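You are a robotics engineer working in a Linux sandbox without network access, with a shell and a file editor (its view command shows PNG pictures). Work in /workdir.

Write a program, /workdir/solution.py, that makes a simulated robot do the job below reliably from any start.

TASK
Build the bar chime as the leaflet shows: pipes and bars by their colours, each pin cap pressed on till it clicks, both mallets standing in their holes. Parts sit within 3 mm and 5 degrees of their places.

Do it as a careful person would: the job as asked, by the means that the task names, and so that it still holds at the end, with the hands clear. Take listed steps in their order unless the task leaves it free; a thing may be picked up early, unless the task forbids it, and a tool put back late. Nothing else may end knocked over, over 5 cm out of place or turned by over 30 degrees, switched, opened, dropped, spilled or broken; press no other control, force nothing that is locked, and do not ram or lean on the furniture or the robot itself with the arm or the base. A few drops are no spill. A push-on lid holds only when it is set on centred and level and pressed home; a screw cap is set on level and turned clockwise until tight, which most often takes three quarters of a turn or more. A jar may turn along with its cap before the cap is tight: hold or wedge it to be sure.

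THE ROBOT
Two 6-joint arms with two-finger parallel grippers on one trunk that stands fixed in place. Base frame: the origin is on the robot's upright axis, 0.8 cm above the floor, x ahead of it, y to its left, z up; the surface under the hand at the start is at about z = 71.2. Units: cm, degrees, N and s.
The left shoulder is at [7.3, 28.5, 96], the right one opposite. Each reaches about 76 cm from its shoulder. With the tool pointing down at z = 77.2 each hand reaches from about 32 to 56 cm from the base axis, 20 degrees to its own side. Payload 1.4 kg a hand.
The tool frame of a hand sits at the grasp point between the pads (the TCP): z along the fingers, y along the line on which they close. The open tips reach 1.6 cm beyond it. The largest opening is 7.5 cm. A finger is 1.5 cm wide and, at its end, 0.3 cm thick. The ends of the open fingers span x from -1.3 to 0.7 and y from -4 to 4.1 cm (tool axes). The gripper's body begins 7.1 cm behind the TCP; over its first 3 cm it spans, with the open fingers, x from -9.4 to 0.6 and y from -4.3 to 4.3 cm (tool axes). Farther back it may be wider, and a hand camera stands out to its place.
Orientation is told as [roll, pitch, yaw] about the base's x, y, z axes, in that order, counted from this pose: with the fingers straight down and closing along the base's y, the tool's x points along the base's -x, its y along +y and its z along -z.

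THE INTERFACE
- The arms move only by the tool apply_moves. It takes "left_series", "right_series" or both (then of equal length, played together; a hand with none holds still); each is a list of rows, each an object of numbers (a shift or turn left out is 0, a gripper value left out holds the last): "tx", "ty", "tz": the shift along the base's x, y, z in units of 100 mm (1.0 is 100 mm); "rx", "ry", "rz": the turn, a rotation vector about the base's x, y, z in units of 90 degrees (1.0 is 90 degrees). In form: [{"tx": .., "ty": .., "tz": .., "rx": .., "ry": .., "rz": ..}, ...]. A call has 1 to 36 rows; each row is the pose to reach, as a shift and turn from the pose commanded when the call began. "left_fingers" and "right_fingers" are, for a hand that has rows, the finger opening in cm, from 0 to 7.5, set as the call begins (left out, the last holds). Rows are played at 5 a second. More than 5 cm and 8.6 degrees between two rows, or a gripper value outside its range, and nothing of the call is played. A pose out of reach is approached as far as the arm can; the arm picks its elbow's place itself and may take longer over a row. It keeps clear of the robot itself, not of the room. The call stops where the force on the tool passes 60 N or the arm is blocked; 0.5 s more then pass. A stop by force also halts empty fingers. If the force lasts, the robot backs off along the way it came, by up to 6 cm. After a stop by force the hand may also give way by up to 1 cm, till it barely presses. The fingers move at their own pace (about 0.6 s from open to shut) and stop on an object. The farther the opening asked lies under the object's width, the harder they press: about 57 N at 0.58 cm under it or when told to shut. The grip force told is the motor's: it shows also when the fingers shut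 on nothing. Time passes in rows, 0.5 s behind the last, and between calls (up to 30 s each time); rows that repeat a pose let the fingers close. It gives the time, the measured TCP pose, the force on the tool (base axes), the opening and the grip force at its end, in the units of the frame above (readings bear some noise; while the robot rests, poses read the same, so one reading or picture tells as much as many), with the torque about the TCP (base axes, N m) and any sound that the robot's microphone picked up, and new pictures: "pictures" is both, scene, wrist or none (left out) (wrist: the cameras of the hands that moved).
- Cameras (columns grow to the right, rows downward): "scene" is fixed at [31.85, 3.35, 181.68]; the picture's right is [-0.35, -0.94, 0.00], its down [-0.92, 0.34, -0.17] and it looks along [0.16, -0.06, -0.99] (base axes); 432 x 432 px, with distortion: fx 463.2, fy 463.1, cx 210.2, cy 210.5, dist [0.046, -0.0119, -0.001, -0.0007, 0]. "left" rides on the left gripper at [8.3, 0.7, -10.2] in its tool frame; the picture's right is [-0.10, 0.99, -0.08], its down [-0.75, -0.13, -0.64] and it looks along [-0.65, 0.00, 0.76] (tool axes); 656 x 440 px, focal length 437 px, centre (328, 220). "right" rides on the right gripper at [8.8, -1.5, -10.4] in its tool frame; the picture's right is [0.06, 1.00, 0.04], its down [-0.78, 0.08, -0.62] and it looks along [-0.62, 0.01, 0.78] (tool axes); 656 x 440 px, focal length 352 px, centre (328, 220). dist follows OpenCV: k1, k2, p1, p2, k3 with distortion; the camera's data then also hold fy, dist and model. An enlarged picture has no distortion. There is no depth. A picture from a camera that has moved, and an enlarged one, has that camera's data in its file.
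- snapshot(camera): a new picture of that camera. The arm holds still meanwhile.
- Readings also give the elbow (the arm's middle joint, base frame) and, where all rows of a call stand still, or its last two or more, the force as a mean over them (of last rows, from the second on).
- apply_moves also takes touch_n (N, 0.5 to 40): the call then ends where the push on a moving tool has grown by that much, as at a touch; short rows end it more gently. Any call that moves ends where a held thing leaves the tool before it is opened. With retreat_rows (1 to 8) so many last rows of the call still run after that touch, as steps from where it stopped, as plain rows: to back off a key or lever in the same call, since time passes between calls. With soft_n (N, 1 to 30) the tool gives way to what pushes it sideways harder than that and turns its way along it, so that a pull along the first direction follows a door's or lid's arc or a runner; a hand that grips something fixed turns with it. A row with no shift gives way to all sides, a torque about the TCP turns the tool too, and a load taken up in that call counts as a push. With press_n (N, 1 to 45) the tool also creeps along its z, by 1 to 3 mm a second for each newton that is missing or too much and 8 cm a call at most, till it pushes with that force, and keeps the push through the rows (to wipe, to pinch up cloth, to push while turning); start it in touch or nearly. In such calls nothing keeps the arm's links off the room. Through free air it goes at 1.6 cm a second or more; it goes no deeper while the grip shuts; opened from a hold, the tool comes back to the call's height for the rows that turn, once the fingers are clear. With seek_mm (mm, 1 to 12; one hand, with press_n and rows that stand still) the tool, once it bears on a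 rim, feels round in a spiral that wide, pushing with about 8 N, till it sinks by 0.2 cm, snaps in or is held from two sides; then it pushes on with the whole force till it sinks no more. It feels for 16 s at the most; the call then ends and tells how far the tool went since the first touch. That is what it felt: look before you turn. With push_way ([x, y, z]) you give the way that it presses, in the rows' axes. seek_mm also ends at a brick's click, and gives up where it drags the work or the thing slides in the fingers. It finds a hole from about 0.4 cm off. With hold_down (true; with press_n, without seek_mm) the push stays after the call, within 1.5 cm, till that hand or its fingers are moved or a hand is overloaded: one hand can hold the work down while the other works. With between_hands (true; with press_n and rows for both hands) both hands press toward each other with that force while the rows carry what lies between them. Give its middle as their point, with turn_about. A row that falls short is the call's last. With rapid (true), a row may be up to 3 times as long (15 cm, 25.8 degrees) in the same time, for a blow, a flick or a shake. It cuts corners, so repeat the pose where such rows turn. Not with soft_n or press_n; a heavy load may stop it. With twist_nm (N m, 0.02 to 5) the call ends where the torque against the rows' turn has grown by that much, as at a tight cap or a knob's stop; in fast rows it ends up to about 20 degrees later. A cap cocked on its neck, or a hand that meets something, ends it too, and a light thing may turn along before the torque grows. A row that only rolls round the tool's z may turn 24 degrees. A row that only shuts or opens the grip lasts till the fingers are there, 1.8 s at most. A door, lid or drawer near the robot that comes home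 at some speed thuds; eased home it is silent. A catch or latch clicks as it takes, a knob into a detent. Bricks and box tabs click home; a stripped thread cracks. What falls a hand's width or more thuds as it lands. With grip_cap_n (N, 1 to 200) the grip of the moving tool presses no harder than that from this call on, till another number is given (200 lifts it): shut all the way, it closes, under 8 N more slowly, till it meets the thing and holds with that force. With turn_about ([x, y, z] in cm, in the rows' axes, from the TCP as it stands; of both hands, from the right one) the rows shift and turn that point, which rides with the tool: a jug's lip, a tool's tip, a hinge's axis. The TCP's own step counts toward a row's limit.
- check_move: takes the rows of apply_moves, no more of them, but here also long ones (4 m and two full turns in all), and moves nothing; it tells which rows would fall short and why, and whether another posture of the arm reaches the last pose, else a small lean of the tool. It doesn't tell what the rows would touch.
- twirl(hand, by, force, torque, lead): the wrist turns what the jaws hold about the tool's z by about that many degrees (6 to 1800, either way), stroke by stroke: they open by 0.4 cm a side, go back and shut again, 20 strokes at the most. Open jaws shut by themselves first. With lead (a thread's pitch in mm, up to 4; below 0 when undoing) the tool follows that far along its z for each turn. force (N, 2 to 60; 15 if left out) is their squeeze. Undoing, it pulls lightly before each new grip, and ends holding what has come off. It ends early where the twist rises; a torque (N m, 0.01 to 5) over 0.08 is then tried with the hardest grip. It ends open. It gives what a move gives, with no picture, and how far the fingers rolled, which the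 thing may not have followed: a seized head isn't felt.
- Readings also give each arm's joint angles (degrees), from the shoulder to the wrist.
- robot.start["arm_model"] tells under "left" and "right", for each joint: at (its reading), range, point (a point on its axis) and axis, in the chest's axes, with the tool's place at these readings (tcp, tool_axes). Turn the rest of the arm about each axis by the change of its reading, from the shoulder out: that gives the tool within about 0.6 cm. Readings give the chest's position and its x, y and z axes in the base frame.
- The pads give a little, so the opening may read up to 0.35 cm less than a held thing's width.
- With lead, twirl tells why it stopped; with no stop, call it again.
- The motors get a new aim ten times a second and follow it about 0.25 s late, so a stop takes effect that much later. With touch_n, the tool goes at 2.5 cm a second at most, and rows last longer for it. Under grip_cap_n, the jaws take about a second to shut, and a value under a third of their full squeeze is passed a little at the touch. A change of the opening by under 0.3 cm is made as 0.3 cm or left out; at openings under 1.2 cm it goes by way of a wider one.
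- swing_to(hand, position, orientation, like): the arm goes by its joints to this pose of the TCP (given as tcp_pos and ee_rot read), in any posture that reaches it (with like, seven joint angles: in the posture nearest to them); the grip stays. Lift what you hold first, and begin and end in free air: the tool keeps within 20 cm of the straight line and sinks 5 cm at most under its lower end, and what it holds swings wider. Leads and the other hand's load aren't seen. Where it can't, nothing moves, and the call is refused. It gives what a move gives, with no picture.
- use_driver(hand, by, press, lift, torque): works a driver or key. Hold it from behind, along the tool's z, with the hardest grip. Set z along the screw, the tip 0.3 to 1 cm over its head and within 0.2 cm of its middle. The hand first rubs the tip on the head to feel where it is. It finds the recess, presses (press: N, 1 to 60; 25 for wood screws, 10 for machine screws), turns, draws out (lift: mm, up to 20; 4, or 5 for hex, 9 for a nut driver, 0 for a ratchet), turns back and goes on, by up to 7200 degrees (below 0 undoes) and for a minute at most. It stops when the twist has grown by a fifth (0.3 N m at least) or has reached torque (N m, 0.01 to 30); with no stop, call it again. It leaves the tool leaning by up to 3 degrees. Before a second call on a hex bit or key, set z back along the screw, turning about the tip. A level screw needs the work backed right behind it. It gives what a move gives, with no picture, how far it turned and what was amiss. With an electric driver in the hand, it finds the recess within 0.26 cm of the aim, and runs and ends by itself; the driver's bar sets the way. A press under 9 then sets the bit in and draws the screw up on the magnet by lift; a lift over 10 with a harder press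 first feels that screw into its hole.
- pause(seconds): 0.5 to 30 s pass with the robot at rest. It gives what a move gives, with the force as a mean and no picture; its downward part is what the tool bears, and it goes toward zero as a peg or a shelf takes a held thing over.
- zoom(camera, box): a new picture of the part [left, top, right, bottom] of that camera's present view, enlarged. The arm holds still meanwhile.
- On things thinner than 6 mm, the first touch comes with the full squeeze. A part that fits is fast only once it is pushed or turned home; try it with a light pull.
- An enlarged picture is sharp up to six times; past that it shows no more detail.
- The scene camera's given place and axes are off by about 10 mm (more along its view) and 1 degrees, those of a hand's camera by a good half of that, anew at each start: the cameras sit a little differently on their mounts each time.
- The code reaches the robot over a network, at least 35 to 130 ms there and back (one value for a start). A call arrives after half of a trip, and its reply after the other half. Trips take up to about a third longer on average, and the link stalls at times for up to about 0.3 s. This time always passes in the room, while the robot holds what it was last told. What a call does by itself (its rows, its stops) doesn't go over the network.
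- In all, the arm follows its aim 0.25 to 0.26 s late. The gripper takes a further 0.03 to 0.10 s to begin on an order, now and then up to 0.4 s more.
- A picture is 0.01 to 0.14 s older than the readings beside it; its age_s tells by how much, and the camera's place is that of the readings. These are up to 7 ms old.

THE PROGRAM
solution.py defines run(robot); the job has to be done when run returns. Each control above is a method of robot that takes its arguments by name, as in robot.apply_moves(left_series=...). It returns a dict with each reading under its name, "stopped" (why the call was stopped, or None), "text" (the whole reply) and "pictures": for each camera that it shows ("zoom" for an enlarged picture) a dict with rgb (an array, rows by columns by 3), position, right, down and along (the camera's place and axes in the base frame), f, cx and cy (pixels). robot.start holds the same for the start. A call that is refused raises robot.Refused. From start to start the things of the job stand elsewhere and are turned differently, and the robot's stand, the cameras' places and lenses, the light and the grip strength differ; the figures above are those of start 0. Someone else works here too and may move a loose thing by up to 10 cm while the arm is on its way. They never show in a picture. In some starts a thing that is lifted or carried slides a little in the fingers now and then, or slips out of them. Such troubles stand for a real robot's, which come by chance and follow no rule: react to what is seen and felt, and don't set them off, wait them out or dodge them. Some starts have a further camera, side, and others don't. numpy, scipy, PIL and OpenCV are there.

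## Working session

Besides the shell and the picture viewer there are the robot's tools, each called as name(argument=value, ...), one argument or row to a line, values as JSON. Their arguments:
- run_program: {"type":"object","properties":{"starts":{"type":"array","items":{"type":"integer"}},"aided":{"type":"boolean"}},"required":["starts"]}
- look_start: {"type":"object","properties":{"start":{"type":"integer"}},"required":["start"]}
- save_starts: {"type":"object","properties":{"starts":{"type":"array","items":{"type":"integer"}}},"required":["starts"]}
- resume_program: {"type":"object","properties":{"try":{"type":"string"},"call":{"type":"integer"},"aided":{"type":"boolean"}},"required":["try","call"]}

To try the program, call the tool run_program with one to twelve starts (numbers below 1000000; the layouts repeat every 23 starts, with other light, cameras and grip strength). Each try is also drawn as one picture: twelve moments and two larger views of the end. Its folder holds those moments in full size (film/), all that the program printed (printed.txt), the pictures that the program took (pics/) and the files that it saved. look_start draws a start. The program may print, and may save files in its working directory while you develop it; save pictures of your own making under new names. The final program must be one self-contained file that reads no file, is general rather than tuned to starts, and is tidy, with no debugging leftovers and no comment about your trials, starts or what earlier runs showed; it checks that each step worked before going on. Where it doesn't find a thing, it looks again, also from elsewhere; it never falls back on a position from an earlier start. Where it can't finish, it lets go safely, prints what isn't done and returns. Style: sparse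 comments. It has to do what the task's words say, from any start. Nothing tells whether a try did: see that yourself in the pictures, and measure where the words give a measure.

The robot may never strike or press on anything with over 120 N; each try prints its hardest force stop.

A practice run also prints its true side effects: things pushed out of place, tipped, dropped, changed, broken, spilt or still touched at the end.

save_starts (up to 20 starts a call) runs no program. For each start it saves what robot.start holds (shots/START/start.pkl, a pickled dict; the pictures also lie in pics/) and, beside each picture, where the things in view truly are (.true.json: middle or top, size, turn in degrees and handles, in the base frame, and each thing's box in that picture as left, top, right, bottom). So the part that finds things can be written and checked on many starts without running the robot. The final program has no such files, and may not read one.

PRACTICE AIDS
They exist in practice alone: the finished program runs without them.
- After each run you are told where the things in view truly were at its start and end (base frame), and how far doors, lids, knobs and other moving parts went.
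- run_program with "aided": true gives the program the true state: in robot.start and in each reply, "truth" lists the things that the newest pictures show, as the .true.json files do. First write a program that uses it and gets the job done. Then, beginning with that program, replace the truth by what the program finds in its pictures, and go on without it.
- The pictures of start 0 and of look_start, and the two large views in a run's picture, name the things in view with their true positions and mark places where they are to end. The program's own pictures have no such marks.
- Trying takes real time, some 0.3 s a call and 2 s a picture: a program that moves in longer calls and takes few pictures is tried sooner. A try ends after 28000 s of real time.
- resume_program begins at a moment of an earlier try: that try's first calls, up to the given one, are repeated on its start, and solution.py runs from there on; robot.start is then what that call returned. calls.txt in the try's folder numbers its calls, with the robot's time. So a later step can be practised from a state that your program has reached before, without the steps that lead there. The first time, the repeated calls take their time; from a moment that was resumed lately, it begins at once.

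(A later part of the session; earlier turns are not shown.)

```bash
cd /workdir && cat src/4_bench.py src/2_kit.py
```

```text
# ---------------------------------------------------------------- what lies where

def hinged(spread, lever):
    """A pose covariance given about a pivot, moved to the point that lies at lever from it."""
    A = np.eye(6)
    A[:3, 3:] = np.radians(np.cross(np.eye(3), lever)).T
    return A @ spread @ A.T


class Bench:
    """The frame, its surroundings and the parts, as far as they have been seen."""

    def __init__(self, T, s):
        self.T, self.s = T, s
        self.frame, self.board, self.room = (Body(f(s), T) for f in (frame_solids, board_solids, room_solids))
        self.plate, self.trunk = Body([Box(0, 0, 31, 89.2, 77, 83, BLACK)], pose()), Body(trunk_solids(), pose())
        self.deck_z, self.mat_z = T[2, 3], T[2, 3] - FRAME_SIZE[2] * s
        self.pipes, self.bars = [Pipe(i, s) for i in range(6)], [Bar(i, s) for i in range(6)]
        self.caps, self.mallets = [Cap(s) for _ in range(6)], [Mallet(s) for _ in range(2)]
        self.parts = self.pipes + self.bars + self.caps + self.mallets
        cap, mallet = self.caps[0], self.mallets[0]
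        self.pins = [bar.seat @ pose((bar.pins[0, 0], 0, bar.length + CAP_GAP * s + cap.length)) for bar in self.bars]
        self.holes = [pose((MALLET_HOLE[0] * s, side * MALLET_HOLE[1] * s, mallet.length - mallet.entry))
                      for side in (1, -1)]
        self.stands = [pose((x * s, y * s, mallet.length - FRAME_SIZE[2] * s)) for x, y in STANDS]
        self.misses = []
        self.unseen = [Body([Box(-14, 0, 46, 90, -9, 1, FELT, False), Box(-1, -28, 5, 15, -9, 10.5, FELT, False)], T)]

    def next_part(self):
        """The part whose turn it is by the leaflet, with its seat set; None when all are in place."""
        for part in self.pipes + self.bars:
            if not part.done:
                return part
        for kind, seats in ((self.caps, self.pins), (self.mallets, self.holes)):
            left = [part for part in kind if not part.done]
            if left:
                seat = next(s for s in seats if not any(p.done and p.seat is s for p in kind))
                part = min((p for p in left if p.T is not None), default=left[0], key=lambda p: (
                    self.times_missed(p, p.T), p.seat is not seat, np.hypot(*offset(p.T, self.T @ seat)[:2])))
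                part.seat = seat
                return part
        return None

    def forget(self):
        """Drops what is known of the loose parts."""
        self.unseen = []
        for part in self.parts:
            if not part.done and not self.on_pin(part):
                part.T, part.seat = None, None if part.colour is None else part.seat

    def shift(self, step):
        """Follows a shift of the board with all that is fitted to it."""
        motion = nudged(self.T, step) @ inv(self.T)
        for body in [self, self.frame, self.board] + [part for part in self.parts if part.done]:
            body.T = motion @ body.T

    def seats(self, part):
        """The poses in which such a part can sit in the frame."""
        return self.T @ (self.pins if isinstance(part, Cap) else self.holes if isinstance(part, Mallet) else [part.seat])

    def mouth(self, part):
        """Where the part's foot enters its hole or meets its pins."""
        return carry(self.T @ part.seat, part.foot) + UP * part.entry

    def at_seat(self, part, point):
        return np.linalg.norm(self.seats(part)[:, :3, 3] - point, axis=1).min() < 0.6

    def on_pin(self, part):
        """Whether the part is a cap that stands on the pin that it is meant for."""
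        known = isinstance(part, Cap) and part.T is not None and part.seat is not None
        return known and max(self.off_seat(part)[:2]) < 0.6

    def off_seat(self, part):
        """How far the part's middle is beside and above its place (cm), and how far it leans (degrees)."""
        shift = (part.T - self.T @ part.seat) @ [0, 0, (part.low[2] + part.high[2]) / 2, 1]
        return np.hypot(*shift[:2]), shift[2], np.linalg.norm(swing(part.T[:3, 2], UP))

    def area(self):
        """Points all over the part of the table where things may lie."""
        return carry(self.T, [(x, y, -8) for x in range(-34, 15, 2) for y in range(-48, 49, 2)])

    def bodies(self, but=None):
        return [self.frame, self.board, self.room, self.plate] + [
            p for p in self.parts if p.T is not None and p is not but]

    def gaps(self, centres, radii, but=None, most=2.0):
        """For sets of spheres, the least gap to each body."""
        bodies = self.bodies(but) + [self.trunk] + self.unseen
        return np.stack([body.gaps(centres, radii, most).min(-1) for body in bodies], -1)

    def lift_off(self, part):
        """The shifts by which a part leaves its place: straight up, but first out from under the robot's base plate."""
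        centres = carry(part.T, part.spheres[:, :3])
        if standing_mallet(part) or part.T[2, 3] > self.deck_z:
            return [UP * max(part.entry + 1.5, RISE)]
        if isinstance(part, Bar):
            shifts = np.outer(np.arange(0, 14, 0.5), part.T[:3, 0] * [1, 1, 0] * np.sign(part.T[0, 0]))
            beside = centres * [1, 1, 0] + self.plate.solids[0].middle + shifts[:, None]
            out = shifts[np.argmax(self.plate.gaps(beside, part.spheres[:, 3], 2.2).min(1))]
            if out.any():
                return [UP * 0.5, out + UP * 0.7, out + UP * RISE]
        return [UP * RISE]

    def off_mat(self, points):
        """How far points lie outside the mat's outline; below 0 inside."""
        mat = self.board.solids[0]
        return (np.abs(carry(inv(self.T), points) - mat.middle) - mat.half)[..., :2].max(-1)

    def resting(self, view, part, pixel, rests):
        """The poses in which a part whose origin shows at this pixel may lie."""
        fitted = [self.frame] + [bar for bar in self.bars if bar.done]
        under = view.T[2, 3] + view.rays(pixel)[2] * cast(view, pixel[None], fitted)[0][0]
        poses = [T for T in self.seats(part) if np.linalg.norm(view.on_level(pixel, T[2, 3]) - T[:3, 3]) < 0.6]
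        for R, height in rests:
            if under > self.deck_z - 0.1:
                levels = [under, self.deck_z + 2.5] if isinstance(part, Bar) else [under]
            elif self.off_mat(view.on_level(pixel, self.mat_z + height)) > 0.3:
                levels = [self.mat_z - MAT * self.s]
            else:
                levels = [self.mat_z + RAIL * self.s * isinstance(part, Bar)]
            poses += [pose(view.on_level(pixel, level + height), R) @ pose((x, 0, 0))
                      for level in levels for x in part.half_hidden]
        return poses

    def doubt(self, view, part):
        """How far a resting part may be from its guessed pose; only a close view tells its height and lean."""
        if np.linalg.norm(view.T[:3, 3] - part.T[:3, 3]) < 24:
            return loose(0.5, 4) if isinstance(part, (Bar, Mallet)) else loose((0.5, 0.5, 0.15), (0.5, 0.5, 10))
        if standing_mallet(part):
            return hinged(loose(0.15, 3), part.T[:3, 2] * part.length)
        return loose((0.5, 0.5, 0.02), (0.1, 0.1, 10))

    def best_fit(self, view, part, guesses, reach, hands):
        """Fits the likeliest of some guessed poses, each within reach (cm); gives how well it fits and the pose."""
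        known, others, ranked, fits = part.T, self.bodies(part) + hands, [], [(0, None)]
        for part.T in guesses:
            scale = view.scale(part.T[:3, 3])
            edges = Edges(view, part, hands, spacing=3, limit=100)
            shift, score = edges.best_shift(reach * scale, 1 + int(max(reach, 0.6) * scale / 16))
            ranked.append((score + 0.1 * abs(part.T[2, 2]), view.shifted(part.T, shift)))
        for _, part.T in sorted(ranked, key=lambda r: -r[0])[:8]:
            edge_sets, _ = refine([Unknown([part], self.doubt(view, part))],
                                  lambda: [Edges(view, part, others, spacing=3, limit=400)], (8, 5, 3, 2))
            share, count = support(edge_sets)
            if isinstance(part, Bar):  # only the ends and holes tell the bars apart
                share = (share + edge_sets[0].support(2.5, abs(edge_sets[0].tangents[:, 0]) < 0.7)) / 2
            if isinstance(part, Pipe):  # the edges of a shiny tube are faint
                share = (share + paint_match(view, part, others)) / 2
            if count > (20 if standing_mallet(part) else 60) and (known is not None or self.plausible(part, part.T)):
                fits.append((share, part.T))
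                if share > 0.95:
                    break
        part.T = known
        return max(fits, key=lambda f: f[0])

    def fit_cap(self, view, cap, hands):
        """As best_fit, for a close view of a cap, which may be as grey as the table."""
        known, others, ranked, fits = cap.T, self.bodies(cap) + hands, [], [(0, None)]
        field = grain(view.rgb, 0.006)
        view.rgb, view.gain = cv2.GaussianBlur(view.rgb, (0, 0), 0.8), 3.0

        def merit(length):
            return length / 5 + 0.1 * (cap.T[:3, 2] @ known[:3, 2] > 0.9)

        for cap.T in cap.variants():
            shift, length = Edges(view, cap, hands, spacing=3, limit=150).best_run(field, 55)
            ranked.append((merit(length), view.shifted(cap.T, shift)))
        for _, cap.T in sorted(ranked, key=lambda r: -r[0])[:8]:
            refine([Unknown([cap], self.doubt(view, cap))], lambda: [Edges(view, cap, others, spacing=3)], (4, 3, 3, 2))
            if self.plausible(cap, cap.T):
                fits.append((merit(Edges(view, cap, hands, spacing=2).best_run(field, 0)[1]), cap.T))
        cap.T = known
        return max(fits, key=lambda f: f[0])

    def plausible(self, part, T):
        """Whether the part at T stays out of all else."""
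        spheres = part.spheres[-5:] if isinstance(part, Mallet) else part.spheres
        centres, radii = carry(T, spheres[:, :3]), spheres[:, 3]
        ignored = [self.room, self.frame] if self.at_seat(part, T[:3, 3]) else [self.room]
        return all(body.gaps(centres, radii, 0).min() > (-0.9 if body is self.board else -0.6)
                   for body in self.bodies(part) if body not in ignored)

    def hue_error(self, view, part, T, hands):
        """How far (radians) the picture's hue is from the part's paint, where that should show."""
        pixels, painted = paint_cover(view, part, T, self.bodies() + hands)
        tint = view.tint_at(pixels[painted]) if painted.any() else 0
        least = (0.4 if isinstance(part, Pipe) else 0.7) * VIVID[part.colour]
        return hue_gap(tint, part.paint) if abs(tint) > least else np.pi

    def search(self, view, hands):
        """Looks for the parts whose places aren't known: first upright, then in any way they can lie."""
        xs, ys = np.meshgrid(np.arange(-36, 21, CELL), np.arange(-56, 56, CELL), indexing="ij")
        pixels = view.project(carry(self.T, np.stack([xs, ys, np.full_like(xs, self.mat_z + 1 - self.deck_z)], -1)))
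        flat, some = view.sample(pixels), pixels[::12, ::12].reshape(-1, 2)
        table = some[view.inside(some) & (cast(view, some, self.bodies() + hands)[1] == id(self.room.solids[0]))]
        if len(table) > 30:
            view.tint = chroma(np.median(view.sample(table), axis=0))
        tints = (chroma(flat) - view.tint) * view.inside(pixels)

        def painted_spots(kind):
            spots = np.vstack([pixels[patches(tints, part)] for part in kind])
            again = np.triu(cdist(spots, spots) < 5, 1).any(0)
            return [spot for spot in spots[~again] if self.known_paint(view, spot, 0.4) < 0.1]

        for socket in self.stands + self.holes:
            for mallet in missing(self.mallets)[:1]:
                share, T = self.best_fit(view, mallet, mallet.leans(self.T @ socket), 0.2, hands)
                mallet.T = T if share > 0.6 and dark(view, view.project(T[:3, 3])) else None
        self.assign(view, self.bars, painted_spots(self.bars), hands)
        collars = [spot for spot in pixels[rings(flat, 1.25, 0.78)] if self.known_paint(view, spot, 1.35) < 0.4]
        self.assign(view, self.pipes, collars, hands, upright=True)
        self.assign(view, self.pipes, painted_spots(self.pipes), hands)
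        heads = [spot for spot in pixels[rings(flat, 1.08, 0.7)] if dark(view, spot)]
        self.assign(view, self.mallets, heads, hands)
        spots = [spot for spot in pixels[rings(flat, 0.68, 0.45)] if self.may_be_cap(view, spot, hands)]
        poses = [self.resting(view, self.caps[0], spot, self.caps[0].rests[:1])[0] for spot in spots]
        for T in sorted(poses, key=lambda T: self.times_missed(self.caps[0], T)):
            for cap in missing(self.caps)[:1]:
                cap.T = T if self.plausible(cap, T) and self.times_missed(cap, T) < 2 else None

    def surroundings(self, view, pixel, radius, hands):
        """The pixel and a ring round it (cm), and what the known things put there."""
        turns = np.arange(8) * np.pi / 4
        ring = np.c_[np.cos(turns), np.sin(turns)] * radius * view.scale(view.on_level(pixel, self.mat_z))
        pixels = np.vstack([pixel, pixel + ring])
        return pixels, *cast(view, pixels, self.bodies() + hands)

    def known_paint(self, view, pixel, radius):
        """The share of a ring round this pixel in which known things account for its colour."""
        pixels, _, _, drawn = self.surroundings(view, pixel, radius, [])
        return np.mean((hue_gap(view.tint_at(pixels), drawn) < 0.55) & (abs(chroma(drawn)) > 0.45))

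    def may_be_cap(self, view, pixel, hands):
        """Whether a round spot is white and stands free on a known surface."""
        pixels, depths, owners, _ = self.surroundings(view, pixel, 0.9, hands)
        grounds = [id(body.solids[0]) for body in [self.room, self.board, self.frame] + self.bars]
        stands = owners[0] in grounds or self.at_seat(self.caps[0], view.on_level(pixel, self.deck_z + self.pins[0][2, 3]))
        rgb = view.sample(pixels)
        return (stands and view.inside(pixels).all() and np.sum(abs(depths - depths[0]) > 3.5) < 3
                and abs(view.tint_at(0.6 * pixel + 0.4 * pixels)) < 0.16 and not dark(view, pixel)
                and rgb[0].mean() > (1.2 if owners[0] == grounds[1] else 0.85) * np.median(rgb[1:].mean(1)))

    def times_missed(self, part, T):
        return sum(name == part.name and np.linalg.norm(point - T[:3, 3]) < 1.2 for name, point in self.misses)

    def assign(self, view, kind, spots, hands, upright=False):
        """Gives the missing parts of one kind the poses at these pixels that fit best, all taken together."""
        parts, places, fits = missing(kind), [], {}
        merits = np.zeros((len(parts), len(parts) * len(spots)))
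        for (row, part), spot in itertools.product(enumerate(parts), spots):
            if isinstance(part, Bar) and hue_gap(view.tint_at(spot), part.paint) > 0.6:
                continue
            guesses = self.resting(view, part, spot, part.rests[:1 if upright else None])
            share, T = self.best_fit(view, part, guesses, part.reach, hands)
            if share < (0.45 if upright or isinstance(part, Bar) else 0.58) or self.times_missed(part, T) + upright > 1:
                continue
            error = 0 if part.colour is None else self.hue_error(view, part, T, hands)
            merit = (share - 2 * error ** 2) / (1 + self.times_missed(part, T))
            places.append(T[:2, 3])
            column = (cdist(places, places[-1:]) < 1.5).argmax()
            if error < 0.5 and merit > merits[row, column]:
                merits[row, column], fits[row, column] = merit, T
        for cell in sorted(zip(*linear_sum_assignment(merits, maximize=True)), key=lambda cell: -merits[cell]):
            if cell in fits and self.plausible(parts[cell[0]], fits[cell]):
                parts[cell[0]].T = fits[cell]


def dark(view, pixel):
    return view.sample(pixel[None]).max() < 0.55 * np.median(view.rgb[::20, ::20])


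def standing_mallet(part):
    return isinstance(part, Mallet) and part.T[2, 2] > 0.9


def missing(parts):
    return [part for part in parts if part.T is None]


def paint_cover(view, part, T, others):
    """Pixels round a part at T where no known thing has much the same paint, and which should show its own."""
    solid = next(s for s in part.solids if tuple(s.colour) == part.paint)
    alike = [id(s) for body in others for s in body.solids
             if tuple(s.colour) in PAINT + BAR_PAINT and hue_gap(chroma(s.colour), part.paint) < 0.7]
    box = view.project(carry(T, solid.corners + 0.5 * unit(solid.corners)))
    pixels = np.stack(np.meshgrid(*np.linspace(box.min(0), box.max(0), 32).T), -1).reshape(-1, 2)
    pixels = pixels[view.inside(pixels) & ~np.isin(cast(view, pixels, others)[1], alike)]
    return pixels, cast(view, pixels, [Body(part.solids, T)] + others)[1] == id(solid)


def paint_match(view, part, others):
    """The correlation between where the part's paint should show and where it does."""
    pixels, painted = paint_cover(view, part, part.T, others)
    if painted.all() or not painted.any():
        return 0.0
    amount = (chroma(view.sample(pixels)) / chroma(part.paint)).real
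    return unit(amount - amount.mean()) @ unit(painted - painted.mean())


def patches(tints, part):
    """The cells of a flattened picture at the middles of the largest patches of the part's paint."""
    mask = (hue_gap(tints, part.paint) < 0.45) & (abs(tints) > VIVID[part.colour])
    _, _, stats, middles = cv2.connectedComponentsWithStats(
        cv2.morphologyEx(mask.astype(np.uint8), cv2.MORPH_CLOSE, np.ones((5, 5))))
    area, extent = stats[1:, 4] * CELL ** 2, stats[1:, 2:4].max(1) * CELL
    area = area * (area > 8 if isinstance(part, Bar) else extent < 6)
    chosen = [k for k in np.argsort(-area)[:7] if area[k] > 0.4]
    return tuple(middles[1:][chosen, ::-1].astype(int).T)


def rings(flat, radius, least):
    """The cells of a flattened picture round which the edges run in a circle, the roundest first."""
    field = grain(flat, 0.02)
    steps = np.arange(-14, 15) * CELL
    around = steps + 1j * steps[:, None]
    ring = abs(abs(around) - radius) < 0.2
    kernel = ring * np.exp(2j * np.angle(around)) / ring.sum()
    roundness = cv2.filter2D(field.real, -1, kernel.real) + cv2.filter2D(field.imag, -1, kernel.imag)
    peaks = (roundness == cv2.dilate(roundness, np.ones((13, 13)))) & (roundness > least)
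    return tuple(np.argwhere(peaks)[np.argsort(-roundness[peaks])].T)


# ---------------------------------------------------------------- the kit (cm, at scale 1)

COLOURS = ("red", "orange", "yellow", "green", "blue", "purple")
PAINT = ((200, 49, 42), (235, 112, 45), (230, 200, 55), (60, 150, 70), (55, 80, 180), (122, 60, 180))
BAR_PAINT = ((195, 42, 32), (205, 108, 22), (234, 223, 62), (49, 137, 66), (53, 101, 230), (174, 86, 225))
VIVID = (0.45, 0.52, 0.38, 0.3, 0.22, 0.2)
WOOD, BROWN, STEEL, FELT = (225, 180, 135), (165, 85, 65), (150, 150, 155), (105, 130, 110)
WHITE, SHADE, BLACK = (235, 230, 230), (45, 40, 35), (30, 30, 30)

FRAME_SIZE = (12.96, 29.32, 7.79)
WALL, PITCH, PAD_TOP, NEAR_PIN, FAR_PIN = 2.283, 4.1, 1.476, 1.83, 1.24
PIN_X = (5.259, 4.968, 4.680, 4.316, 4.054, 3.736)
MALLET_HOLE, CAP_GAP = (4.935, 13.535), 0.15
MAT, RAIL, STAND = 1.33, 0.89, 2.87
STANDS = ((-0.96, -23.84), (-0.96, -32.41))
PIPE_HEIGHTS = (7.33, 6.47, 5.71, 4.76, 4.18, 3.43)
BAR_LENGTHS = (19.03, 18.01, 16.95, 15.61, 14.67, 13.52)
ROUGH_DECK_Z = 80.6
CELL = 0.125


def frame_solids(s):
    """The frame about the middle of its deck: x towards the mallet holes, y towards red."""
    width, length, height = np.array(FRAME_SIZE) * s
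    solids = [Box(0, 0, width, length - 2 * WALL * s, -0.74 * s, 0, WOOD)]
    for side in (1, -1):
        solids.append(Box(0, side * (length - WALL * s) / 2, width, WALL * s, -height, 0, BROWN))
        solids.append(Round(MALLET_HOLE[0] * s, side * MALLET_HOLE[1] * s, 0.435 * s, -0.01, 0.005, SHADE))
    for i, paint in enumerate(PAINT):
        y, top = (2.5 - i) * PITCH * s, PAD_TOP * s
        solids.append(Round(0, y, 1.2 * s, -0.01, 0.005, SHADE))
        for x, pin in ((-PIN_X[i] * s, NEAR_PIN * s), (PIN_X[i] * s, FAR_PIN * s)):
            solids += [Box(x, y, 1.1 * s, 2.44 * s, 0, 1.319 * s, BROWN),
                       Box(x, y, 1.1 * s, 2.44 * s, 1.319 * s, top, paint),
                       Round(x, y, 0.227 * s, top, top + pin - 0.12 * s, STEEL)]
    return solids


def board_solids(s):
    """The mat that holds the frame, with its cleats, rails and stands, in the frame's axes."""
    z = -FRAME_SIZE[2] * s
    strips = [(x, 28.44, 0.9, 20.96, RAIL) for x in (-8.57, -18.11)]
    for side in (1, -1):
        strips += [(-16.68, side * 4.77, 9.08, 0.9, RAIL), (side * 7.01, 0, 0.89, 23.43, 0.71),
                   (0, side * 15.23, 8.98, 0.89, 0.71)]
    return ([Box(-7.66 * s, 0, 30.52 * s, 81.95 * s, z - MAT * s, z, FELT)]
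            + [Box(x * s, y * s, a * s, b * s, z, z + h * s, WOOD) for x, y, a, b, h in strips]
            + [Round(x * s, y * s, 1.29 * s, z, z + STAND * s, WOOD) for x, y in STANDS])


def room_solids(s):
    """The table, and the space kept free for the leaflet and the side walls, in the frame's axes."""
    z = -(FRAME_SIZE[2] + MAT) * s
    return ([Box(0, 0, 200, 300, z - 20, z, BACKDROP, False), Box(35, 0, 30, 70, z, z + 45, WHITE, False)]
            + [Box(0, y, 300, 40, z, z + 100, BACKDROP, False) for y in (-81, 81)])


def find_frame(view):
    """The frame's rough pose: a drawing of it from above is matched against the flattened picture."""
    cell = 0.3
    xs, ys = np.meshgrid(np.arange(-24, 25) * cell, np.arange(-51, 52) * cell, indexing="ij")
    above = View(dict(rgb=np.zeros((1, 1, 3)), position=(0, 0, 500), right=(1, 0, 0), down=(0, -1, 0),
                      along=(0, 0, -1), f=500, cx=0, cy=0))
    drawn = [Body(frame_solids(1) + [Box(0, 0, 40, 40, -9, -8, FELT)], pose())]
    pattern = cast(above, above.project(np.c_[xs.ravel(), ys.ravel(), 0 * xs.ravel()]), drawn)[2]

    def tints(rgb):
        light = np.log(cv2.GaussianBlur(rgb.astype(np.float32), (0, 0), 0.8) + DIM)
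        return light - 0.6 * light.mean(2, keepdims=True)

    pattern = tints(pattern.reshape(xs.shape + (3,)))
    steps = np.arange(-190, 191) * cell
    grid = np.stack(np.meshgrid(steps, steps, [0], indexing="ij"), -1)[:, :, 0]
    tries = []
    for yaw in range(-180, 180, 4):
        T = pose((50, 5, ROUGH_DECK_Z), turn((0, 0, yaw)))
        score = cv2.matchTemplate(tints(view.sample(view.project(carry(T, grid)))), pattern, cv2.TM_CCOEFF_NORMED)
        i, j = np.unravel_index(score.argmax(), score.shape)
        tries.append((score[i, j], T @ pose(grid[i + 24, j + 51])))
    return max(tries, key=lambda t: t[0])


def beads(bottom, top, radius):
    """Spheres (x, y, z, radius) along the z axis."""
    return [(0, 0, z, radius) for z in np.linspace(bottom, top, int((top - bottom) / 0.8) + 2)]


class Part(Body):
    """A loose part about the point by which it is gripped; its z is up when it sits in its place.

    width: between the fingers; length: from the origin down to its lower end; bite: how far beyond the TCP
    the origin is held; seat: its place in the frame's axes; entry: how far it sinks from the first touch to there;
    rests: the ways it can lie, each with the origin's height; spins: the turns about z that change nothing;
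    play: how far it may be off when it is let go in its place.
    """

    is_round = True
    spins = range(0, 360, 15)
    shifts = (0,)
    tilts = (-45, -35, -25, -12, 0, 10, 18, 25, 32, 39, 45, 52, 60, 70, 90, 125, 140)
    colour = None
    drop = 0.0
    reach = 0.9
    half_hidden = (0,)

    def __init__(self, name, solids, spheres):
        super().__init__(solids)
        self.name, self.spheres, self.done = name, np.array(spheres), False
        self.foot, self.play = -UP * self.length, hinged(loose(0.3, 3), UP * self.length)
        choices = list(itertools.product(self.tilts, self.shifts, self.bites))
        self.grips = np.array([pose((shift, 0, 0), facing(0, tilt)) @ pose((0, 0, -bite))
                               for tilt, shift, bite in choices])
        self.grip_costs = np.array([min(abs(tilt - 15) / 32, 1.8) ** 2 + max(abs(shift) / 6, 1.8 * abs(shift) - 5.7)
                                    + 8 * (bite - self.bites[0]) for tilt, shift, bite in choices])

    def mouths(self):
        """Where along the frame's x the part meets its hole or pins, and how far it sinks there."""
        return [(0, self.entry)]

    def spun_like(self, T):
        """The present pose, turned about its axis to be nearest to T."""
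        return min((spun(self.T, angle) for angle in self.spins), key=lambda S: np.linalg.norm(offset(S, T)[3:]))

    def variants(self):
        """The poses that look like the present one from afar."""
        return [self.T]


def lying(lean, height, step):
    return [(turn((0, 0, yaw)) @ turn((0, lean, 0)), height) for yaw in range(0, 360, step)]


class Pipe(Part):
    bites = (0.8,)
    drop = 0.6

    def __init__(self, i, s):
        half, self.length, self.width = 0.55 * s, (PIPE_HEIGHTS[i] - 0.55) * s, 2.76 * s
        solids = [Round(0, 0, 1.14 * s, -self.length, -half, (95, 100, 95)),
                  Round(0, 0, 1.39 * s, -half, half, PAINT[i])]
        for z in (half, -self.length):
            solids += [Round(0, 0, 1.145 * s, z - 0.005, z + 0.005, WHITE),
                       Round(0, 0, s, z - 0.01, z + 0.01, (80, 80, 85))]
        super().__init__(COLOURS[i] + " pipe", solids, beads(1.1 - self.length, -0.5, 1.4 * s))
        self.colour, self.paint, self.entry = i, PAINT[i], self.length - half
        self.seat = pose((0, (2.5 - i) * PITCH * s, half))
        self.rests = [(np.eye(3), self.length), (turn((180, 0, 0)), half)] + lying(90 - 14 / self.entry, 1.42 * s, 15)
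        self.set_downs = self.rests[:1] + self.rests[2::4]


class Bar(Part):
    bites = (1.1, 1.35)
    reach = 2.5
    half_hidden = (0, -4.5, 4.5)
    is_round = False
    spins = (0, 180)
    tilts = (-38, -25, -12, 0, 10, 18, 25, 32, 39)

    def __init__(self, i, s):
        self.length, self.width, self.span = 0.38 * s, 2.465 * s, BAR_LENGTHS[i] * s
        self.shifts = [0] + [side * x for x in (2, 3.5, 0.33 * self.span, self.span / 2 - 0.8) for side in (-1, 1)]
        solids = [Box(0, 0, self.span, self.width, -self.length, self.length, BAR_PAINT[i])]
        solids += [Round(x * PIN_X[i] * s, 0, 0.36 * s, self.length - 0.005, self.length + 0.005, SHADE)
                   for x in (1, -1)]
        spheres = [(x * (self.span / 2 - 0.3), y * s, 0, self.length)
                   for x in np.linspace(-1, 1, 19) for y in (-0.9, 0, 0.9)]
        super().__init__(COLOURS[i] + " bar", solids, spheres)
        self.colour, self.paint, self.entry = i, BAR_PAINT[i], NEAR_PIN * s
        self.seat = pose((0, (2.5 - i) * PITCH * s, PAD_TOP * s + self.length))
        self.rests = lying(0, self.length, 4)[:45]
        self.set_downs = self.rests[::9]
        self.pins = np.array([(-PIN_X[i], NEAR_PIN), (PIN_X[i], FAR_PIN)]) * s

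    def mouths(self):
        return self.pins

    def variants(self):
        return [raised(self.T, z) @ pose(R=turn((0, lean, 0))) for z in (-0.8, -0.4, 0, 0.3) for lean in (0, -6, 6)]


class Cap(Part):
    bites = (1.15, 1.4)
    pushed = 0

    def __init__(self, s):
        self.length, self.width = 0.9 * s, 1.335 * s
        solids = [Round(0, 0, 0.668 * s, -self.length, 0.21 * s, WHITE),
                  Round(0, 0, 0.668 * s, 0.21 * s, 0.435 * s, WHITE, 0.482 * s),
                  Round(0, 0, 0.33 * s, -self.length - 0.005, -self.length + 0.005, WHITE)]
        super().__init__("pin cap", solids, [(0, 0, -0.23 * s, 0.7 * s)])
        self.seat, self.entry = None, (NEAR_PIN - 0.76 - CAP_GAP) * s
        self.rests = [(np.eye(3), self.length), (turn((180, 0, 0)), 0.435 * s)] + lying(90, 0.668 * s, 10)
        self.set_downs = self.rests[:1] + self.rests[2::6]

    def variants(self):
        x, y, z = carry(self.T, self.spheres[0, :3])
        return [pose((x, y, z - self.width / 2 + height), R) for R, height in self.rests]


class Mallet(Part):
    bites = (0.5, 0.85)
    tilts = (-25, -12, 0, 10, 20, 30, 40, 50, 60, 70, 80, 90)

    def __init__(self, s):
        self.length, self.width = 16.1 * s, 2.17 * s
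        solids = [Round(0, 0, 0.37 * s, -self.length, -1.02 * s, (215, 160, 105)), Ball(0, 1.08 * s, BLACK)]
        super().__init__("mallet", solids, beads(0.4 - self.length, -1, 0.45 * s) + [(0, 0, 0, 1.08 * s)])
        self.seat, self.entry = None, STAND * s
        self.play = hinged(loose((0.06, 0.06, 0.3), 3), UP * (self.length - self.entry / 2))
        self.rests = lying(87.5, 1.08 * s, 4)
        self.set_downs = self.rests[::15]

    def leans(self, upright):
        """The ways it may lean in a socket."""
        foot = pose((0, 0, -self.length))
        return [upright @ foot @ pose(R=turn((x, y, 0))) @ inv(foot)
                for x in np.linspace(-3, 3, 5) for y in np.linspace(-3, 3, 5)]
```

```bash
cd /workdir && cat src/5_plan.py src/6_eyes.py
```

```text
# ---------------------------------------------------------------- planning

SLACK, RISE, CLEAR = 0.55, 3.2, 1.3
Move = namedtuple("Move", "arm grip pick place target")


class Planner:
    """Chooses grips, ways and viewpoints that the arms reach without touching anything."""

    def __init__(self, bench, arms):
        self.bench, self.arms, self.margin, self.failed = bench, arms, 0.0, []

    def other(self, arm):
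        return self.arms[arm is self.arms[0]]

    def apart(self, arm, spheres, others):
        """The least gap between an arm's spheres and the other arm at any of the poses others."""
        other = self.other(arm)
        centres, radii = other.spheres(np.array(others), other.width)
        few = (radii > 1) | (np.arange(len(radii)) % 6 == 0)
        mine = (spheres[1] > 1) | (np.arange(len(spheres[1])) % 6 == 0)
        own = spheres[0][..., mine, :]
        gaps = cdist(own.reshape(-1, 3), centres[:, few].reshape(-1, 3)) - np.tile(radii[few], len(others))
        return (gaps.min(1).reshape(own.shape[:-1]) - spheres[1][mine]).min(-1)

    def clearance(self, arm, T, width, most=2.0):
        spheres, other = arm.spheres(T, width), self.other(arm)
        things = self.bench.gaps(*spheres, arm.load, most + self.margin).min(-1)
        return np.minimum(things, self.apart(arm, spheres, [other.true(other.aim)]) - 2) - self.margin

    def way_out(self, arm, T, width):
        """The lowest pose straight over T that is well clear of things."""
        poses = np.array([raised(T, h) for h in np.arange(0, 14, 0.5)])
        poses = poses[:max(np.argmax(np.r_[arm.leeway(poses) < 0.5, True]), 1)]
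        gaps = np.maximum(self.clearance(arm, poses, width), -0.5 - self.margin)
        gaps = gaps[:np.argmax(np.r_[gaps < min(gaps[0], 0.3) - 0.2, True])]
        return poses[np.argmax(np.minimum(gaps, CLEAR))]

    def route(self, arm, goal, width, clear=CLEAR):
        """Rows from the arm's present aim to goal."""
        start = arm.true(arm.aim)
        ends = [self.way_out(arm, T, width) for T in (start, goal)]
        first, last = arm.inverse(np.array(ends))
        bases = arm.forward([first, last, (first + last) / 2])
        lifted = arm.inverse(np.array([raised(T, h) for T in bases for h in (0, 3, 6, 10, 15, 21)]))
        drawn_in = [(heading, *posture, *wrist) for heading, *_ in lifted[::6]
                    for posture in ((0, 90, 55), (-35, 125, 65), (-20, 80, 50)) for wrist in (first[4:], last[4:])]
        tipped = [q - (0, angle, 0, 0, 0, 0) for q in lifted[[0, 1, 6, 7, 12]] for angle in (8, 18, 32)]
        turned = [q - (angle, tip, 0, 0, 0, 0) for q in (first, last) for angle in (-12, 12) for tip in (3, 16)]
        stops = arm.forward(np.vstack([lifted, drawn_in, tipped, turned]))
        stops = stops[arm.leeway(stops) > 0.5]
        stops = np.concatenate([ends, stops[self.clearance(arm, stops, width) > clear]])
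        q, places = arm.inverse(stops), stops[:, :3, 3]
        lengths = cdist(places, places) + 0.25 * cdist(q, q) + 6
        least = self.clearance(arm, stops[:2], width) - 0.15

        @functools.cache
        def free(a, b):
            T = arm.forward(np.linspace(q[a], q[b], int(lengths[a, b] / 1.2)))
            needed = np.minimum((least + 0.1 * cdist(T[:, :3, 3], places[:2])).min(1), clear)
            return (self.clearance(arm, T, width) > needed).all()

        while True:
            before, path = dijkstra(lengths, indices=1, return_predecessors=True)[1], [0]
            if before[0] < 0 and clear == CLEAR:
                return self.route(arm, goal, width, CLEAR / 2)
            if before[0] < 0:
                raise Trouble(f"no free way for the {arm.side} arm")
            while path[-1] != 1:
                path.append(before[path[-1]])
            blocked = next((leg for leg in zip(path, path[1:]) if not free(*leg)), None)
            if blocked is None:
                break
            lengths[blocked[::-1]] = 0
        rows = arm.line(start, ends[0], 1.5) if ends[0][2, 3] > start[2, 3] else []
        for a, b in zip(path, path[1:]):
            rows += arm.sweep(stops[a], stops[b])
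        return rows + (arm.line(ends[1], goal, 1.5) if ends[1][2, 3] > goal[2, 3] else [])

    def berth(self, arm, eye=None):
        """The folded pose that is farthest from the other arm, or that hides the least from a camera at eye."""
        headings = np.arange(30, -91, -10)
        poses = arm.forward([(heading, *FOLDED) for heading in headings])
        centres, radii = arm.spheres(poses, 7.5)
        merit = np.minimum.accumulate(self.bench.room.gaps(centres, radii, 2 + self.margin).min(-1))
        if eye is not None:
            ahead = (centres - eye) @ unit(self.bench.area() - eye).T
            merit -= (np.sum((centres - eye) ** 2, -1)[..., None] - ahead ** 2 < (radii[:, None] + 2) ** 2).any(1).mean(1)
        return poses[np.argmax(merit - np.abs(headings + 30) / 1e4)]

    def viewpoints(self, arm, point, distances, elevations):
        """Free tool poses from which the hand's camera looks at point."""
        poses = []
        for distance, elevation, yaw in itertools.product(distances, elevations, range(-120, 121, 12)):
            R = facing(yaw, 63 - elevation)
            eye = point - distance * facing(yaw, 90 - elevation)[:, 2]
            poses.append(pose(eye - R @ arm.mount[:3, 3], R))
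        poses = np.array(poses)
        poses = poses[arm.leeway(poses) > 5]
        room = self.bench.gaps(*arm.spheres(poses, 7.5), None, 4 + self.margin).min(-1)
        return poses[room > 3 + self.margin]

    def lookout(self, holder, T, point):
        """A pose from which the other hand sees point from the side while the holder goes down to T."""
        arm = self.other(holder)
        poses = self.viewpoints(arm, point, (24, 30, 37, 45, 54, 64), (14, 22, 32, 45))
        if len(poses):
            poses = poses[self.apart(arm, arm.spheres(poses, 7.5), [T, raised(holder.T, 2)]) > 4.5]
        if not len(poses):
            raise Trouble("no place to look from")
        eyes = (poses @ arm.mount)[:, :3, 3]
        ring = point + [(x, y, 0.6) for x in (-0.5, 0.5) for y in (-0.5, 0.5)]
        lines = np.linspace(ring, eyes[:, None], 70, axis=2)[:, :, 3:]
        blockers = self.bench.bodies(holder.load) + [holder.hand()]
        seen = np.all([body.gaps(lines, 0.0, 1).min(-1) > 0.1 for body in blockers], axis=0).mean(1)
        sideways = np.abs(unit(eyes - point) @ T[:3, 1])
        stretch = np.linalg.norm(poses[:, :3, 3] - arm.base, axis=1)
        travel = np.linalg.norm(poses[:, :3, 3] - arm.T[:3, 3], axis=1)
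        distance = np.linalg.norm(eyes - point, axis=1)
        return poses[np.argmax(3 * seen + 3 * np.minimum(sideways, 0.8) - (2 * stretch + 2 * distance + travel) / 100)]

    def pushes(self, point):
        """Arms and tool poses with the shut fingertips on point, those that strain the joints least first."""
        found = []
        for arm, tilt in itertools.product(self.arms, (10, 17, 24, 31, 38, 45)):
            T = pose(point, facing(np.degrees(np.arctan2(*(point - arm.base)[1::-1])), tilt)) @ pose(-TIP)
            if min(arm.leeway(T), arm.leeway(raised(T, RISE))) > 2:
                found.append((np.abs(arm.pushing(T, TIP, 1) - arm.joints(T)).sum(), arm, T))
        if not found:
            raise Trouble("no hand reaches the pin cap")
        return [push[1:] for push in sorted(found, key=lambda push: push[0])]

    def stances(self, part, T, shifts=(UP * RISE,), skews=(0,)):
        """For each arm and grip: the cost of holding the part at T and the best tool pose for it.

        The hand also has to get to these shifts from there. A skew leans it sideways; the part then
        turns into the fingers as they shut.
        """
        turns = np.array(list(itertools.product(part.spins, skews)))
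        tools = np.array([spun(T, spin) @ pose(R=turn((skew, 0, 0))) for spin, skew in turns])[:, None] @ part.grips
        costs, chosen, above = [], [], shifts[-1] * UP
        passed = np.unique([0 * UP, above / 2, above, *shifts[-2:]], axis=0)
        graze = 0.9 if self.bench.times_missed(part, T) else 0.4
        for arm in self.arms:
            leeway = np.minimum(arm.leeway(tools), arm.leeway(pose(shifts[-1]) @ tools))
            q = arm.joints(tools)
            cost = (np.maximum(9 - leeway, 0) / 6) ** 2 + ((q[..., 4] - 90) / 70) ** 2 + (q[..., 5] / 120) ** 2
            cost += abs(turns[:, 1:]) / 3
            cost[(leeway < 1) | (tools[..., 2, 2] > 0.1)] = np.inf
            for shift in passed:
                possible = np.isfinite(cost)
                spheres = arm.spheres(pose(shift) @ tools[possible], part.width + 2 * SLACK, loaded=False)
                gaps = self.bench.gaps(*spheres, part, 1.0)
                tight = np.sum((1 - gaps) ** 2 + 25 * np.maximum(0.1 - gaps, 0), -1)
                cost[possible] += np.where(gaps.min(-1) > -graze, (2 - shift.any()) * tight, np.inf)
            costs.append(cost.min(0))
            chosen.append(tools[cost.argmin(0), np.arange(len(part.grips))])
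        return np.array(costs), np.array(chosen)

    def stopovers(self, part, rests, count):
        """Free spots on the mat, near both arms, where the part can be put down and gripped anew."""
        bench = self.bench
        points = carry(bench.T, [(x, y, bench.mat_z - bench.deck_z)
                                 for x in np.arange(-22, 6, 1.5) for y in np.arange(-39, 40, 1.5)])
        points = points[bench.off_mat(points) < -2]
        far = cdist(points[:, :2], [arm.base[:2] for arm in self.arms]).max(1)
        spots = []
        for R, height in rests:
            centres = points[:, None] + part.spheres[:, :3] @ R.T + UP * height
            level = centres * [1, 1, 0] + UP * (bench.mat_z + 0.5)
            things = [b for b in bench.bodies(part) if b not in (bench.board, bench.room)]
            things.append(Body(bench.board.solids[1:], bench.T))
            room = np.min([b.gaps(level, part.spheres[:, 3], 4.0).min(-1) for b in things], axis=0)
            merit = np.where((room > 1) & (bench.off_mat(centres).max(-1) < 3), room - far / 4, -np.inf)
            for _ in range(count):
                best = merit.argmax()
                if np.isfinite(merit[best]):
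                    spots.append(pose(points[best] + UP * height, R))
                    merit[np.linalg.norm(points - points[best], axis=1) < 5] = -np.inf
        return spots

    def way_down(self, arm):
        """A move that puts what the arm holds down on the mat."""
        part, side = arm.load, self.arms.index(arm)
        grip = np.abs(part.grips - inv(arm.hold)).sum((1, 2)).argmin()
        for rests in (part.set_downs[:1], part.set_downs[1:]):
            tables = [(*self.stances(part, T), T) for T in self.stopovers(part, rests, 5)]
            for costs, tools, T in sorted(tables, key=lambda table: table[0][side, grip]):
                if np.isfinite(costs[side, grip]):
                    return Move(arm, part.grips[grip], None, tools[side, grip], T)
        raise Trouble(f"no room to put the {part.name} down")

    def next_move(self, part):
        """The first move of the cheapest way to the part's seat, by stopovers if need be."""
        seat = raised(self.bench.T @ part.seat, part.drop)
        places = [part.T, seat]
        tables = [self.stances(part, part.T, self.bench.lift_off(part), (0, -7, 7, -14, 14)),
                  self.stances(part, seat, [UP * (part.entry - part.drop + 2.6)])]
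        grip_costs = np.tile(part.grip_costs + 1.5, (2, 1))
        for k, move in enumerate(self.failed):
            grip_costs[self.arms.index(move.arm)] += 4 * k * np.maximum(part.grips[:, :3, 2] @ move.grip[:3, 2], 0) ** 30
        for rests, count, enough in (([], 0, 7), (part.set_downs[:1], 5, 16), (part.set_downs[1:], 2, 30),
                                     (part.set_downs, 12, 0)):
            spots = self.stopovers(part, rests, count)
            places += spots
            tables += [self.stances(part, T) for T in spots]
            costs = np.array([cost for cost, _ in tables])
            legs = costs[:, None] + costs[None] + grip_costs
            total, before = dijkstra(legs.min((2, 3)), indices=1, return_predecessors=True)
            if total[0] < enough:
                break
        if not np.isfinite(total[0]):
            self.bench.misses.append((part.name, part.T[:3, 3]))
            raise Trouble(f"no grip reaches the {part.name}")
        then = before[0]
        side, grip = np.unravel_index(legs[0, then].argmin(), costs.shape[1:])
        return Move(self.arms[side], part.grips[grip], tables[0][1][side, grip], tables[then][1][side, grip],
                    None if then == 1 else places[then])


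# ---------------------------------------------------------------- looking

SEARCHED = ((-14, -28), (-28, -28), (-17, 0), (-14, 28), (-28, 0), (-28, 28), (4, 28), (4, -28), (-4, 0), (12, 0))


def slid(T, tool, part):
    """Poses to which a part at T may have slid and turned between the fingers."""
    rng = np.random.default_rng(0)
    sizes = (0.25, 0.1, 0.25, 0.6, 10, 0) if isinstance(part, Mallet) else (0.8, 0.1, 0.6, 0.5, 10, 0.5)
    steps = rng.normal(size=(8000, 6)) * sizes * rng.uniform(0.2, 1, (8000, 1))
    poses = np.tile(T, (len(steps), 1, 1))
    poses[:, :3, 3] += steps[:, :3] @ tool[:3, :3].T
    poses[:, :3, :3] = turn(steps[:, 3:] @ tool[:3, :3].T) @ T[:3, :3]
    return poses


class Eyes:
    """Takes the pictures, calibrates arms and cameras against the frame, and keeps the bench up to date."""

    def __init__(self, robot):
        self.robot = robot
        self.arms = [Arm(robot, "left"), Arm(robot, "right")]
        self.bench = self.plan = self.scene = None
        self.watching = False

    def set_bench(self, T, s):
        self.bench = Bench(T, s)
        self.plan = Planner(self.bench, self.arms)

    def picture(self, camera):
        return View(self.robot.snapshot(camera=camera)["pictures"][camera])

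    def enlarged(self, camera, box):
        return View(self.robot.zoom(camera=camera, box=[int(round(edge)) for edge in box])["pictures"]["zoom"])

    def close_up(self, camera, T, point, span):
        """A picture about span (cm) high round point, from the camera at T."""
        whole = View(self.robot.start["pictures"][camera])
        whole.T = T
        half = whole.size / 2 * np.clip(span * whole.scale(point) / whole.size[1], 1 / 6, 1)
        middle = np.clip(whole.project(point), half, whole.size - half)
        view = self.enlarged(camera, np.r_[middle - half, middle + half]) if half[1] < 0.45 * whole.size[1] \
            else self.picture(camera)
        view.T = T
        return view

    def look(self, arm, point=UP, span=1e6):
        return self.close_up(arm.side, arm.T @ arm.mount, point, span)

    def hands(self):
        return [arm.hand() for arm in self.arms]

    def travel(self, arm, T, width=None):
        arm.run(self.plan.route(arm, T, max(width or 0, arm.width)), width)

    def park(self, arm, eye=None):
        T = self.plan.berth(arm, eye)
        if np.abs(offset(T, arm.T)).max() > 4:
            self.travel(arm, T)

    def park_both(self, eye=None):
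        for arm in self.arms * 2:
            with suppress(Trouble, self.robot.Refused):
                self.park(arm, eye)

    def reach(self, arm, T, width=None):
        """Travels to T, after the other arm has made way if it has to."""
        other = self.plan.other(arm)
        way = arm.forward(np.linspace(arm.inverse(arm.T), arm.inverse(T), 8))
        if self.plan.apart(other, other.spheres(other.T, 7.5), [*way, raised(T, -6)]) < 6:
            self.park(other)
        self.travel(arm, T, width)

    def find_bench(self):
        """The frame's rough pose and size, from the fixed cameras."""
        for camera in [name for name in ("scene", "side", "scene") if name in self.robot.start["pictures"]]:
            view = self.picture(camera)
            frame = Body(frame_solids(1), find_frame(view)[1])
            view = self.close_up(camera, view.told, frame.T[:3, 3], 36)
            aim_roughly(view, frame, [], 20, (-2, 0, 2), (-0.04, 0, 0.04))
            edge_sets, _ = refine([Unknown([view], loose((2, 2, 5), 2))], lambda: [Edges(view, frame, [])], (8, 5, 3, 2))
            if support(edge_sets)[0] > 0.55:
                T, eye = view.told @ inv(view.T) @ frame.T, view.told[:3, 3]
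                s = (eye[2] - ROUGH_DECK_Z) / (eye[2] - T[2, 3])
                return self.set_bench(pose(eye + s * (T[:3, 3] - eye), turn(UP * rotvec(T)[2])), s)
        raise Trouble("the frame is not to be seen")

    def fit_mount(self, arm, shots):
        """Finds where the camera sits on the hand, from the fingers in its pictures."""
        pairs = [(view, Body(hand_solids(width), pose())) for view, width, _ in shots]
        views, fits = [view for view, _ in pairs], []
        for first, hand in pairs[:3]:
            first.T = views[0].T = arm.mount
            mount = Unknown(views, loose((0.4, 0.4, 0.6), 0.35))
            aim_roughly(first, hand, [], 48, zooms=np.linspace(-0.1, 0.1, 5))
            mount.put(first.T)
            edge_sets, _ = refine([mount], lambda: [Edges(view, body, []) for view, body in pairs], (12, 8, 5, 3, 2))
            fits.append((support(edge_sets)[0], mount.T))
        share, T = max(fits, key=lambda f: f[0])
        if share < 0.6:
            raise Trouble(f"the {arm.side} fingers are not to be seen")
        arm.mount = T

    def sight_frame(self, arm):
        """Looks at the frame from different postures; gives their joint readings and the frame as the hand saw it."""
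        bench, shots, sightings = self.bench, [], []
        poses = np.concatenate([self.plan.viewpoints(arm, carry(bench.T, (-3, y, 0)), (20, 27, 35, 44), (20, 33, 47, 62))
                                for y in (-8, 0, 8)])
        poses = poses[self.plan.clearance(arm, poses, 7.5, 3) > 2.9]
        postures = arm.inverse(poses) * [1.5, 1, 1, 1, 1, 0.7]
        chosen = [cdist(postures, postures).sum(1).argmin()]
        for _ in range(6):
            chosen.append((cdist(postures, postures[chosen]).min(1) - 2 * poses[:, 2, 3]).argmax())
        for width in (7.5, 4.5, 6, 3, 1.5, 2.2, 3.8):
            k = min(chosen, key=lambda k: np.abs(arm.inverse(poses[k]) - arm.inverse(arm.T)).max())
            chosen.remove(k)
            self.travel(arm, poses[k], width)
            arm.fingers(width)
            shots.append((self.look(arm), arm.width, arm.read))
        self.fit_mount(arm, shots)
        for view, width, read in shots:
            view.T, hand = arm.true(read) @ arm.mount, Body(hand_solids(width), arm.true(read))
            camera = Unknown([view], loose(2, 3))
            aim_roughly(view, bench.frame, [hand], 110, (-6, -3, 0, 3, 6), np.linspace(-0.1, 0.1, 5))

            def edges():
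                hand.T = view.T @ inv(arm.mount)
                return [Edges(view, bench.frame, [hand, bench.board])]

            share, count = support(refine([camera], edges, (12, 8, 5, 3, 2))[0])
            if share > 0.65 and count > 400:
                sightings.append((arm, arm.inverse(read), inv(view.T) @ bench.T))
        if len(sightings) < 4:
            raise Trouble(f"the {arm.side} hand doesn't see the frame")
        return sightings

    def calibrate(self):
        """Fits the joint zeros and the frame's pose and size to what the hands see."""
        sightings, rough = [], self.bench
        self.plan.margin = 2.0
        for arm in self.arms:
            sightings += self.sight_frame(arm)
            self.park(arm)

        def errors(x):
            frame, found = nudged(rough.T, np.r_[x[:3], 0, 0, x[3]]), [x[5:] / 1.7, x[4:5] / 0.05]
            for arm, q, seen in sightings:
                zero = x[5:].reshape(2, 6)[self.arms.index(arm)]
                T = arm.forward(q + zero + sag(q)) @ arm.mount @ pose(seen[:3, 3] * (1 + x[4]), seen[:3, :3])
                found.append(offset(T, frame) / [0.1, 0.1, 0.1, 0.2, 0.2, 0.2])
            return np.concatenate(found)

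        x = least_squares(errors, np.zeros(17), loss="soft_l1", f_scale=2).x
        self.arms[0].zero, self.arms[1].zero = x[5:].reshape(2, 6)
        self.set_bench(nudged(rough.T, np.r_[x[:3], 0, 0, x[3]]), rough.s * (1 + x[4]))

    def overview(self):
        """The scene camera's picture, sharpened over the work area and lined up with the frame."""
        bench, view = self.bench, self.picture("scene")
        area = view.project(bench.area())
        n = int(np.ceil(12 / view.scale(bench.T[:3, 3])))
        side = view.size // n
        cells = np.unique((area[view.inside(area)] // side).clip(0, n - 1), axis=0)
        view.sharpen([self.enlarged("scene", np.r_[corner, corner + side + 4])
                      for corner in (cells * side - 2).clip(0, view.size - side - 4)])
        bodies = bench.bodies() + self.hands()
        view.T = view.told if self.scene is None else self.scene
        aim_roughly(view, bench.frame, bodies, 90, (-3, 0, 3), (-0.03, 0, 0.03))
        refine([Unknown([view], loose(3, 3))], lambda: [Edges(view, bench.frame, bodies)], (10, 6, 3, 2))
        edge_sets, _ = refine([Unknown([view], loose(1, 1))],
                              lambda: [Edges(view, body, bodies) for body in (bench.frame, bench.board)], (4, 2, 2))
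        if self.scene is None:
            self.scene = view.T
        step = offset(self.scene @ inv(view.T) @ bench.T, bench.T) * [1, 1, 0, 0, 0, 1]
        if support(edge_sets)[0] > 0.5 and np.abs(step / [1, 1, 1, 1, 1, 3]).max() > 0.2:
            bench.shift(step)
        view.T = self.scene
        return view

    def survey(self):
        """Finds all loose parts afresh from above, and with the hands while a tall one or the next one is missing."""
        bench = self.bench
        self.park_both(np.array(self.robot.start["pictures"]["scene"]["position"]))
        bench.forget()
        bench.search(self.overview(), self.hands())
        for x, y in SEARCHED:
            if missing(bench.pipes + bench.mallets + [bench.next_part()]):
                with suppress(Trouble):
                    self.search_near(carry(bench.T, (x, y, bench.mat_z - bench.deck_z)))
        if bench.next_part().T is None:
            bench.misses = []
            raise Trouble(f"the {bench.next_part().name} is not to be found")

    def search_near(self, point):
        arm = self.arms[int(point[1] < 0)]
        poses = self.plan.viewpoints(arm, point, (28, 34, 42), (35, 50, 63, 75))
        if len(poses):
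            eyes = (poses @ arm.mount)[:, :3, 3]
            merit = unit(eyes - point)[:, 2] - np.linalg.norm(eyes - point, axis=1) / 60
            self.reach(arm, poses[np.argmax(merit - np.abs(arm.inverse(poses)[:, 5]) / 300)], 7.5)
            arm.fingers(7.5)
            self.bench.search(self.look(arm), self.hands())

    def locate(self, arm, part):
        """Finds a loose part with the hand's camera, about where it is thought to lie."""
        view = self.look(arm, part.T[:3, 3], 4 + 2.5 * np.linalg.norm(part.high - part.low))
        if isinstance(part, Cap):
            share, T = self.bench.fit_cap(view, part, self.hands())
        else:
            share, T = self.bench.best_fit(view, part, part.variants(), 1.3, self.hands())
        if share < 0.6 or isinstance(part, Pipe) and abs(T[2, 3] - part.T[2, 3]) > 0.4 + 0.2 * len(self.plan.failed):
            self.bench.misses.append((part.name, part.T[:3, 3]))
            raise Trouble(f"the {part.name} is not where it was")
        part.T = T

    def watch(self, holder, T, point):
        """Sends the other hand to look at point from the side, if it can get there."""
        try:
            self.travel(self.plan.other(holder), self.plan.lookout(holder, T, point))
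            self.watching = True
        except Trouble:
            self.watching = False

    def sight(self, arm, part, spread):
        """Measures a part over the frame from this hand and from the side; gives how well it fits."""
        bench, hands, other = self.bench, self.hands(), self.plan.other(arm)
        hand, bodies, point = hands[self.arms.index(arm)], bench.bodies() + hands, bench.mouth(part)
        middle, span = (point + part.T[:3, 3]) / 2, 7.5 + 0.9 * np.max(part.high - part.low)
        views = [self.look(arm, middle, span)]
        if self.watching:
            views.append(self.look(other, middle, span))
        if not self.watching or isinstance(part, Mallet):
            views.append(self.close_up("scene", self.scene, middle, span + 8))

        def edges(*subjects):
            hand.T = views[0].T @ inv(arm.mount)
            return [Edges(view, body, bodies, limit=500) for body in subjects for view in views]

        cameras = [Unknown([view], loose(0.3, 0.5)) for view in views]
        for view in views:
            aim_roughly(view, bench.frame, bodies, 0.8 * view.scale(point))
        refine(cameras, lambda: edges(bench.frame), (6, 3))
        expected, eyes = hand.T @ arm.hold if arm.load else part.T, [view.T for view in views]

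        def fit(start):
            part.T = start
            for camera, T in zip(cameras, eyes):
                camera.put(T)
            edge_sets, _ = refine([Unknown([part], spread)] + cameras, lambda: edges(part, bench.frame), (10, 7, 4, 3, 2))
            return support(edge_sets[:len(views)])[0], part.T, inv(hand.T) @ part.T

        fits = [fit(expected)]
        if fits[0][0] < 0.85:
            part.T, poses = expected, slid(expected, hand.T, part)
            scores = sum(Edges(view, part, bodies, limit=90).agreement(poses, 1 + int(view.scale(point) / 14)) for view in views)
            fits += [fit(poses[k]) for k in np.argsort(-scores)[:2]]
        share, part.T, arm.hold = max(fits, key=lambda f: f[0] + 0.04 * (f is fits[0]))
        return share
```

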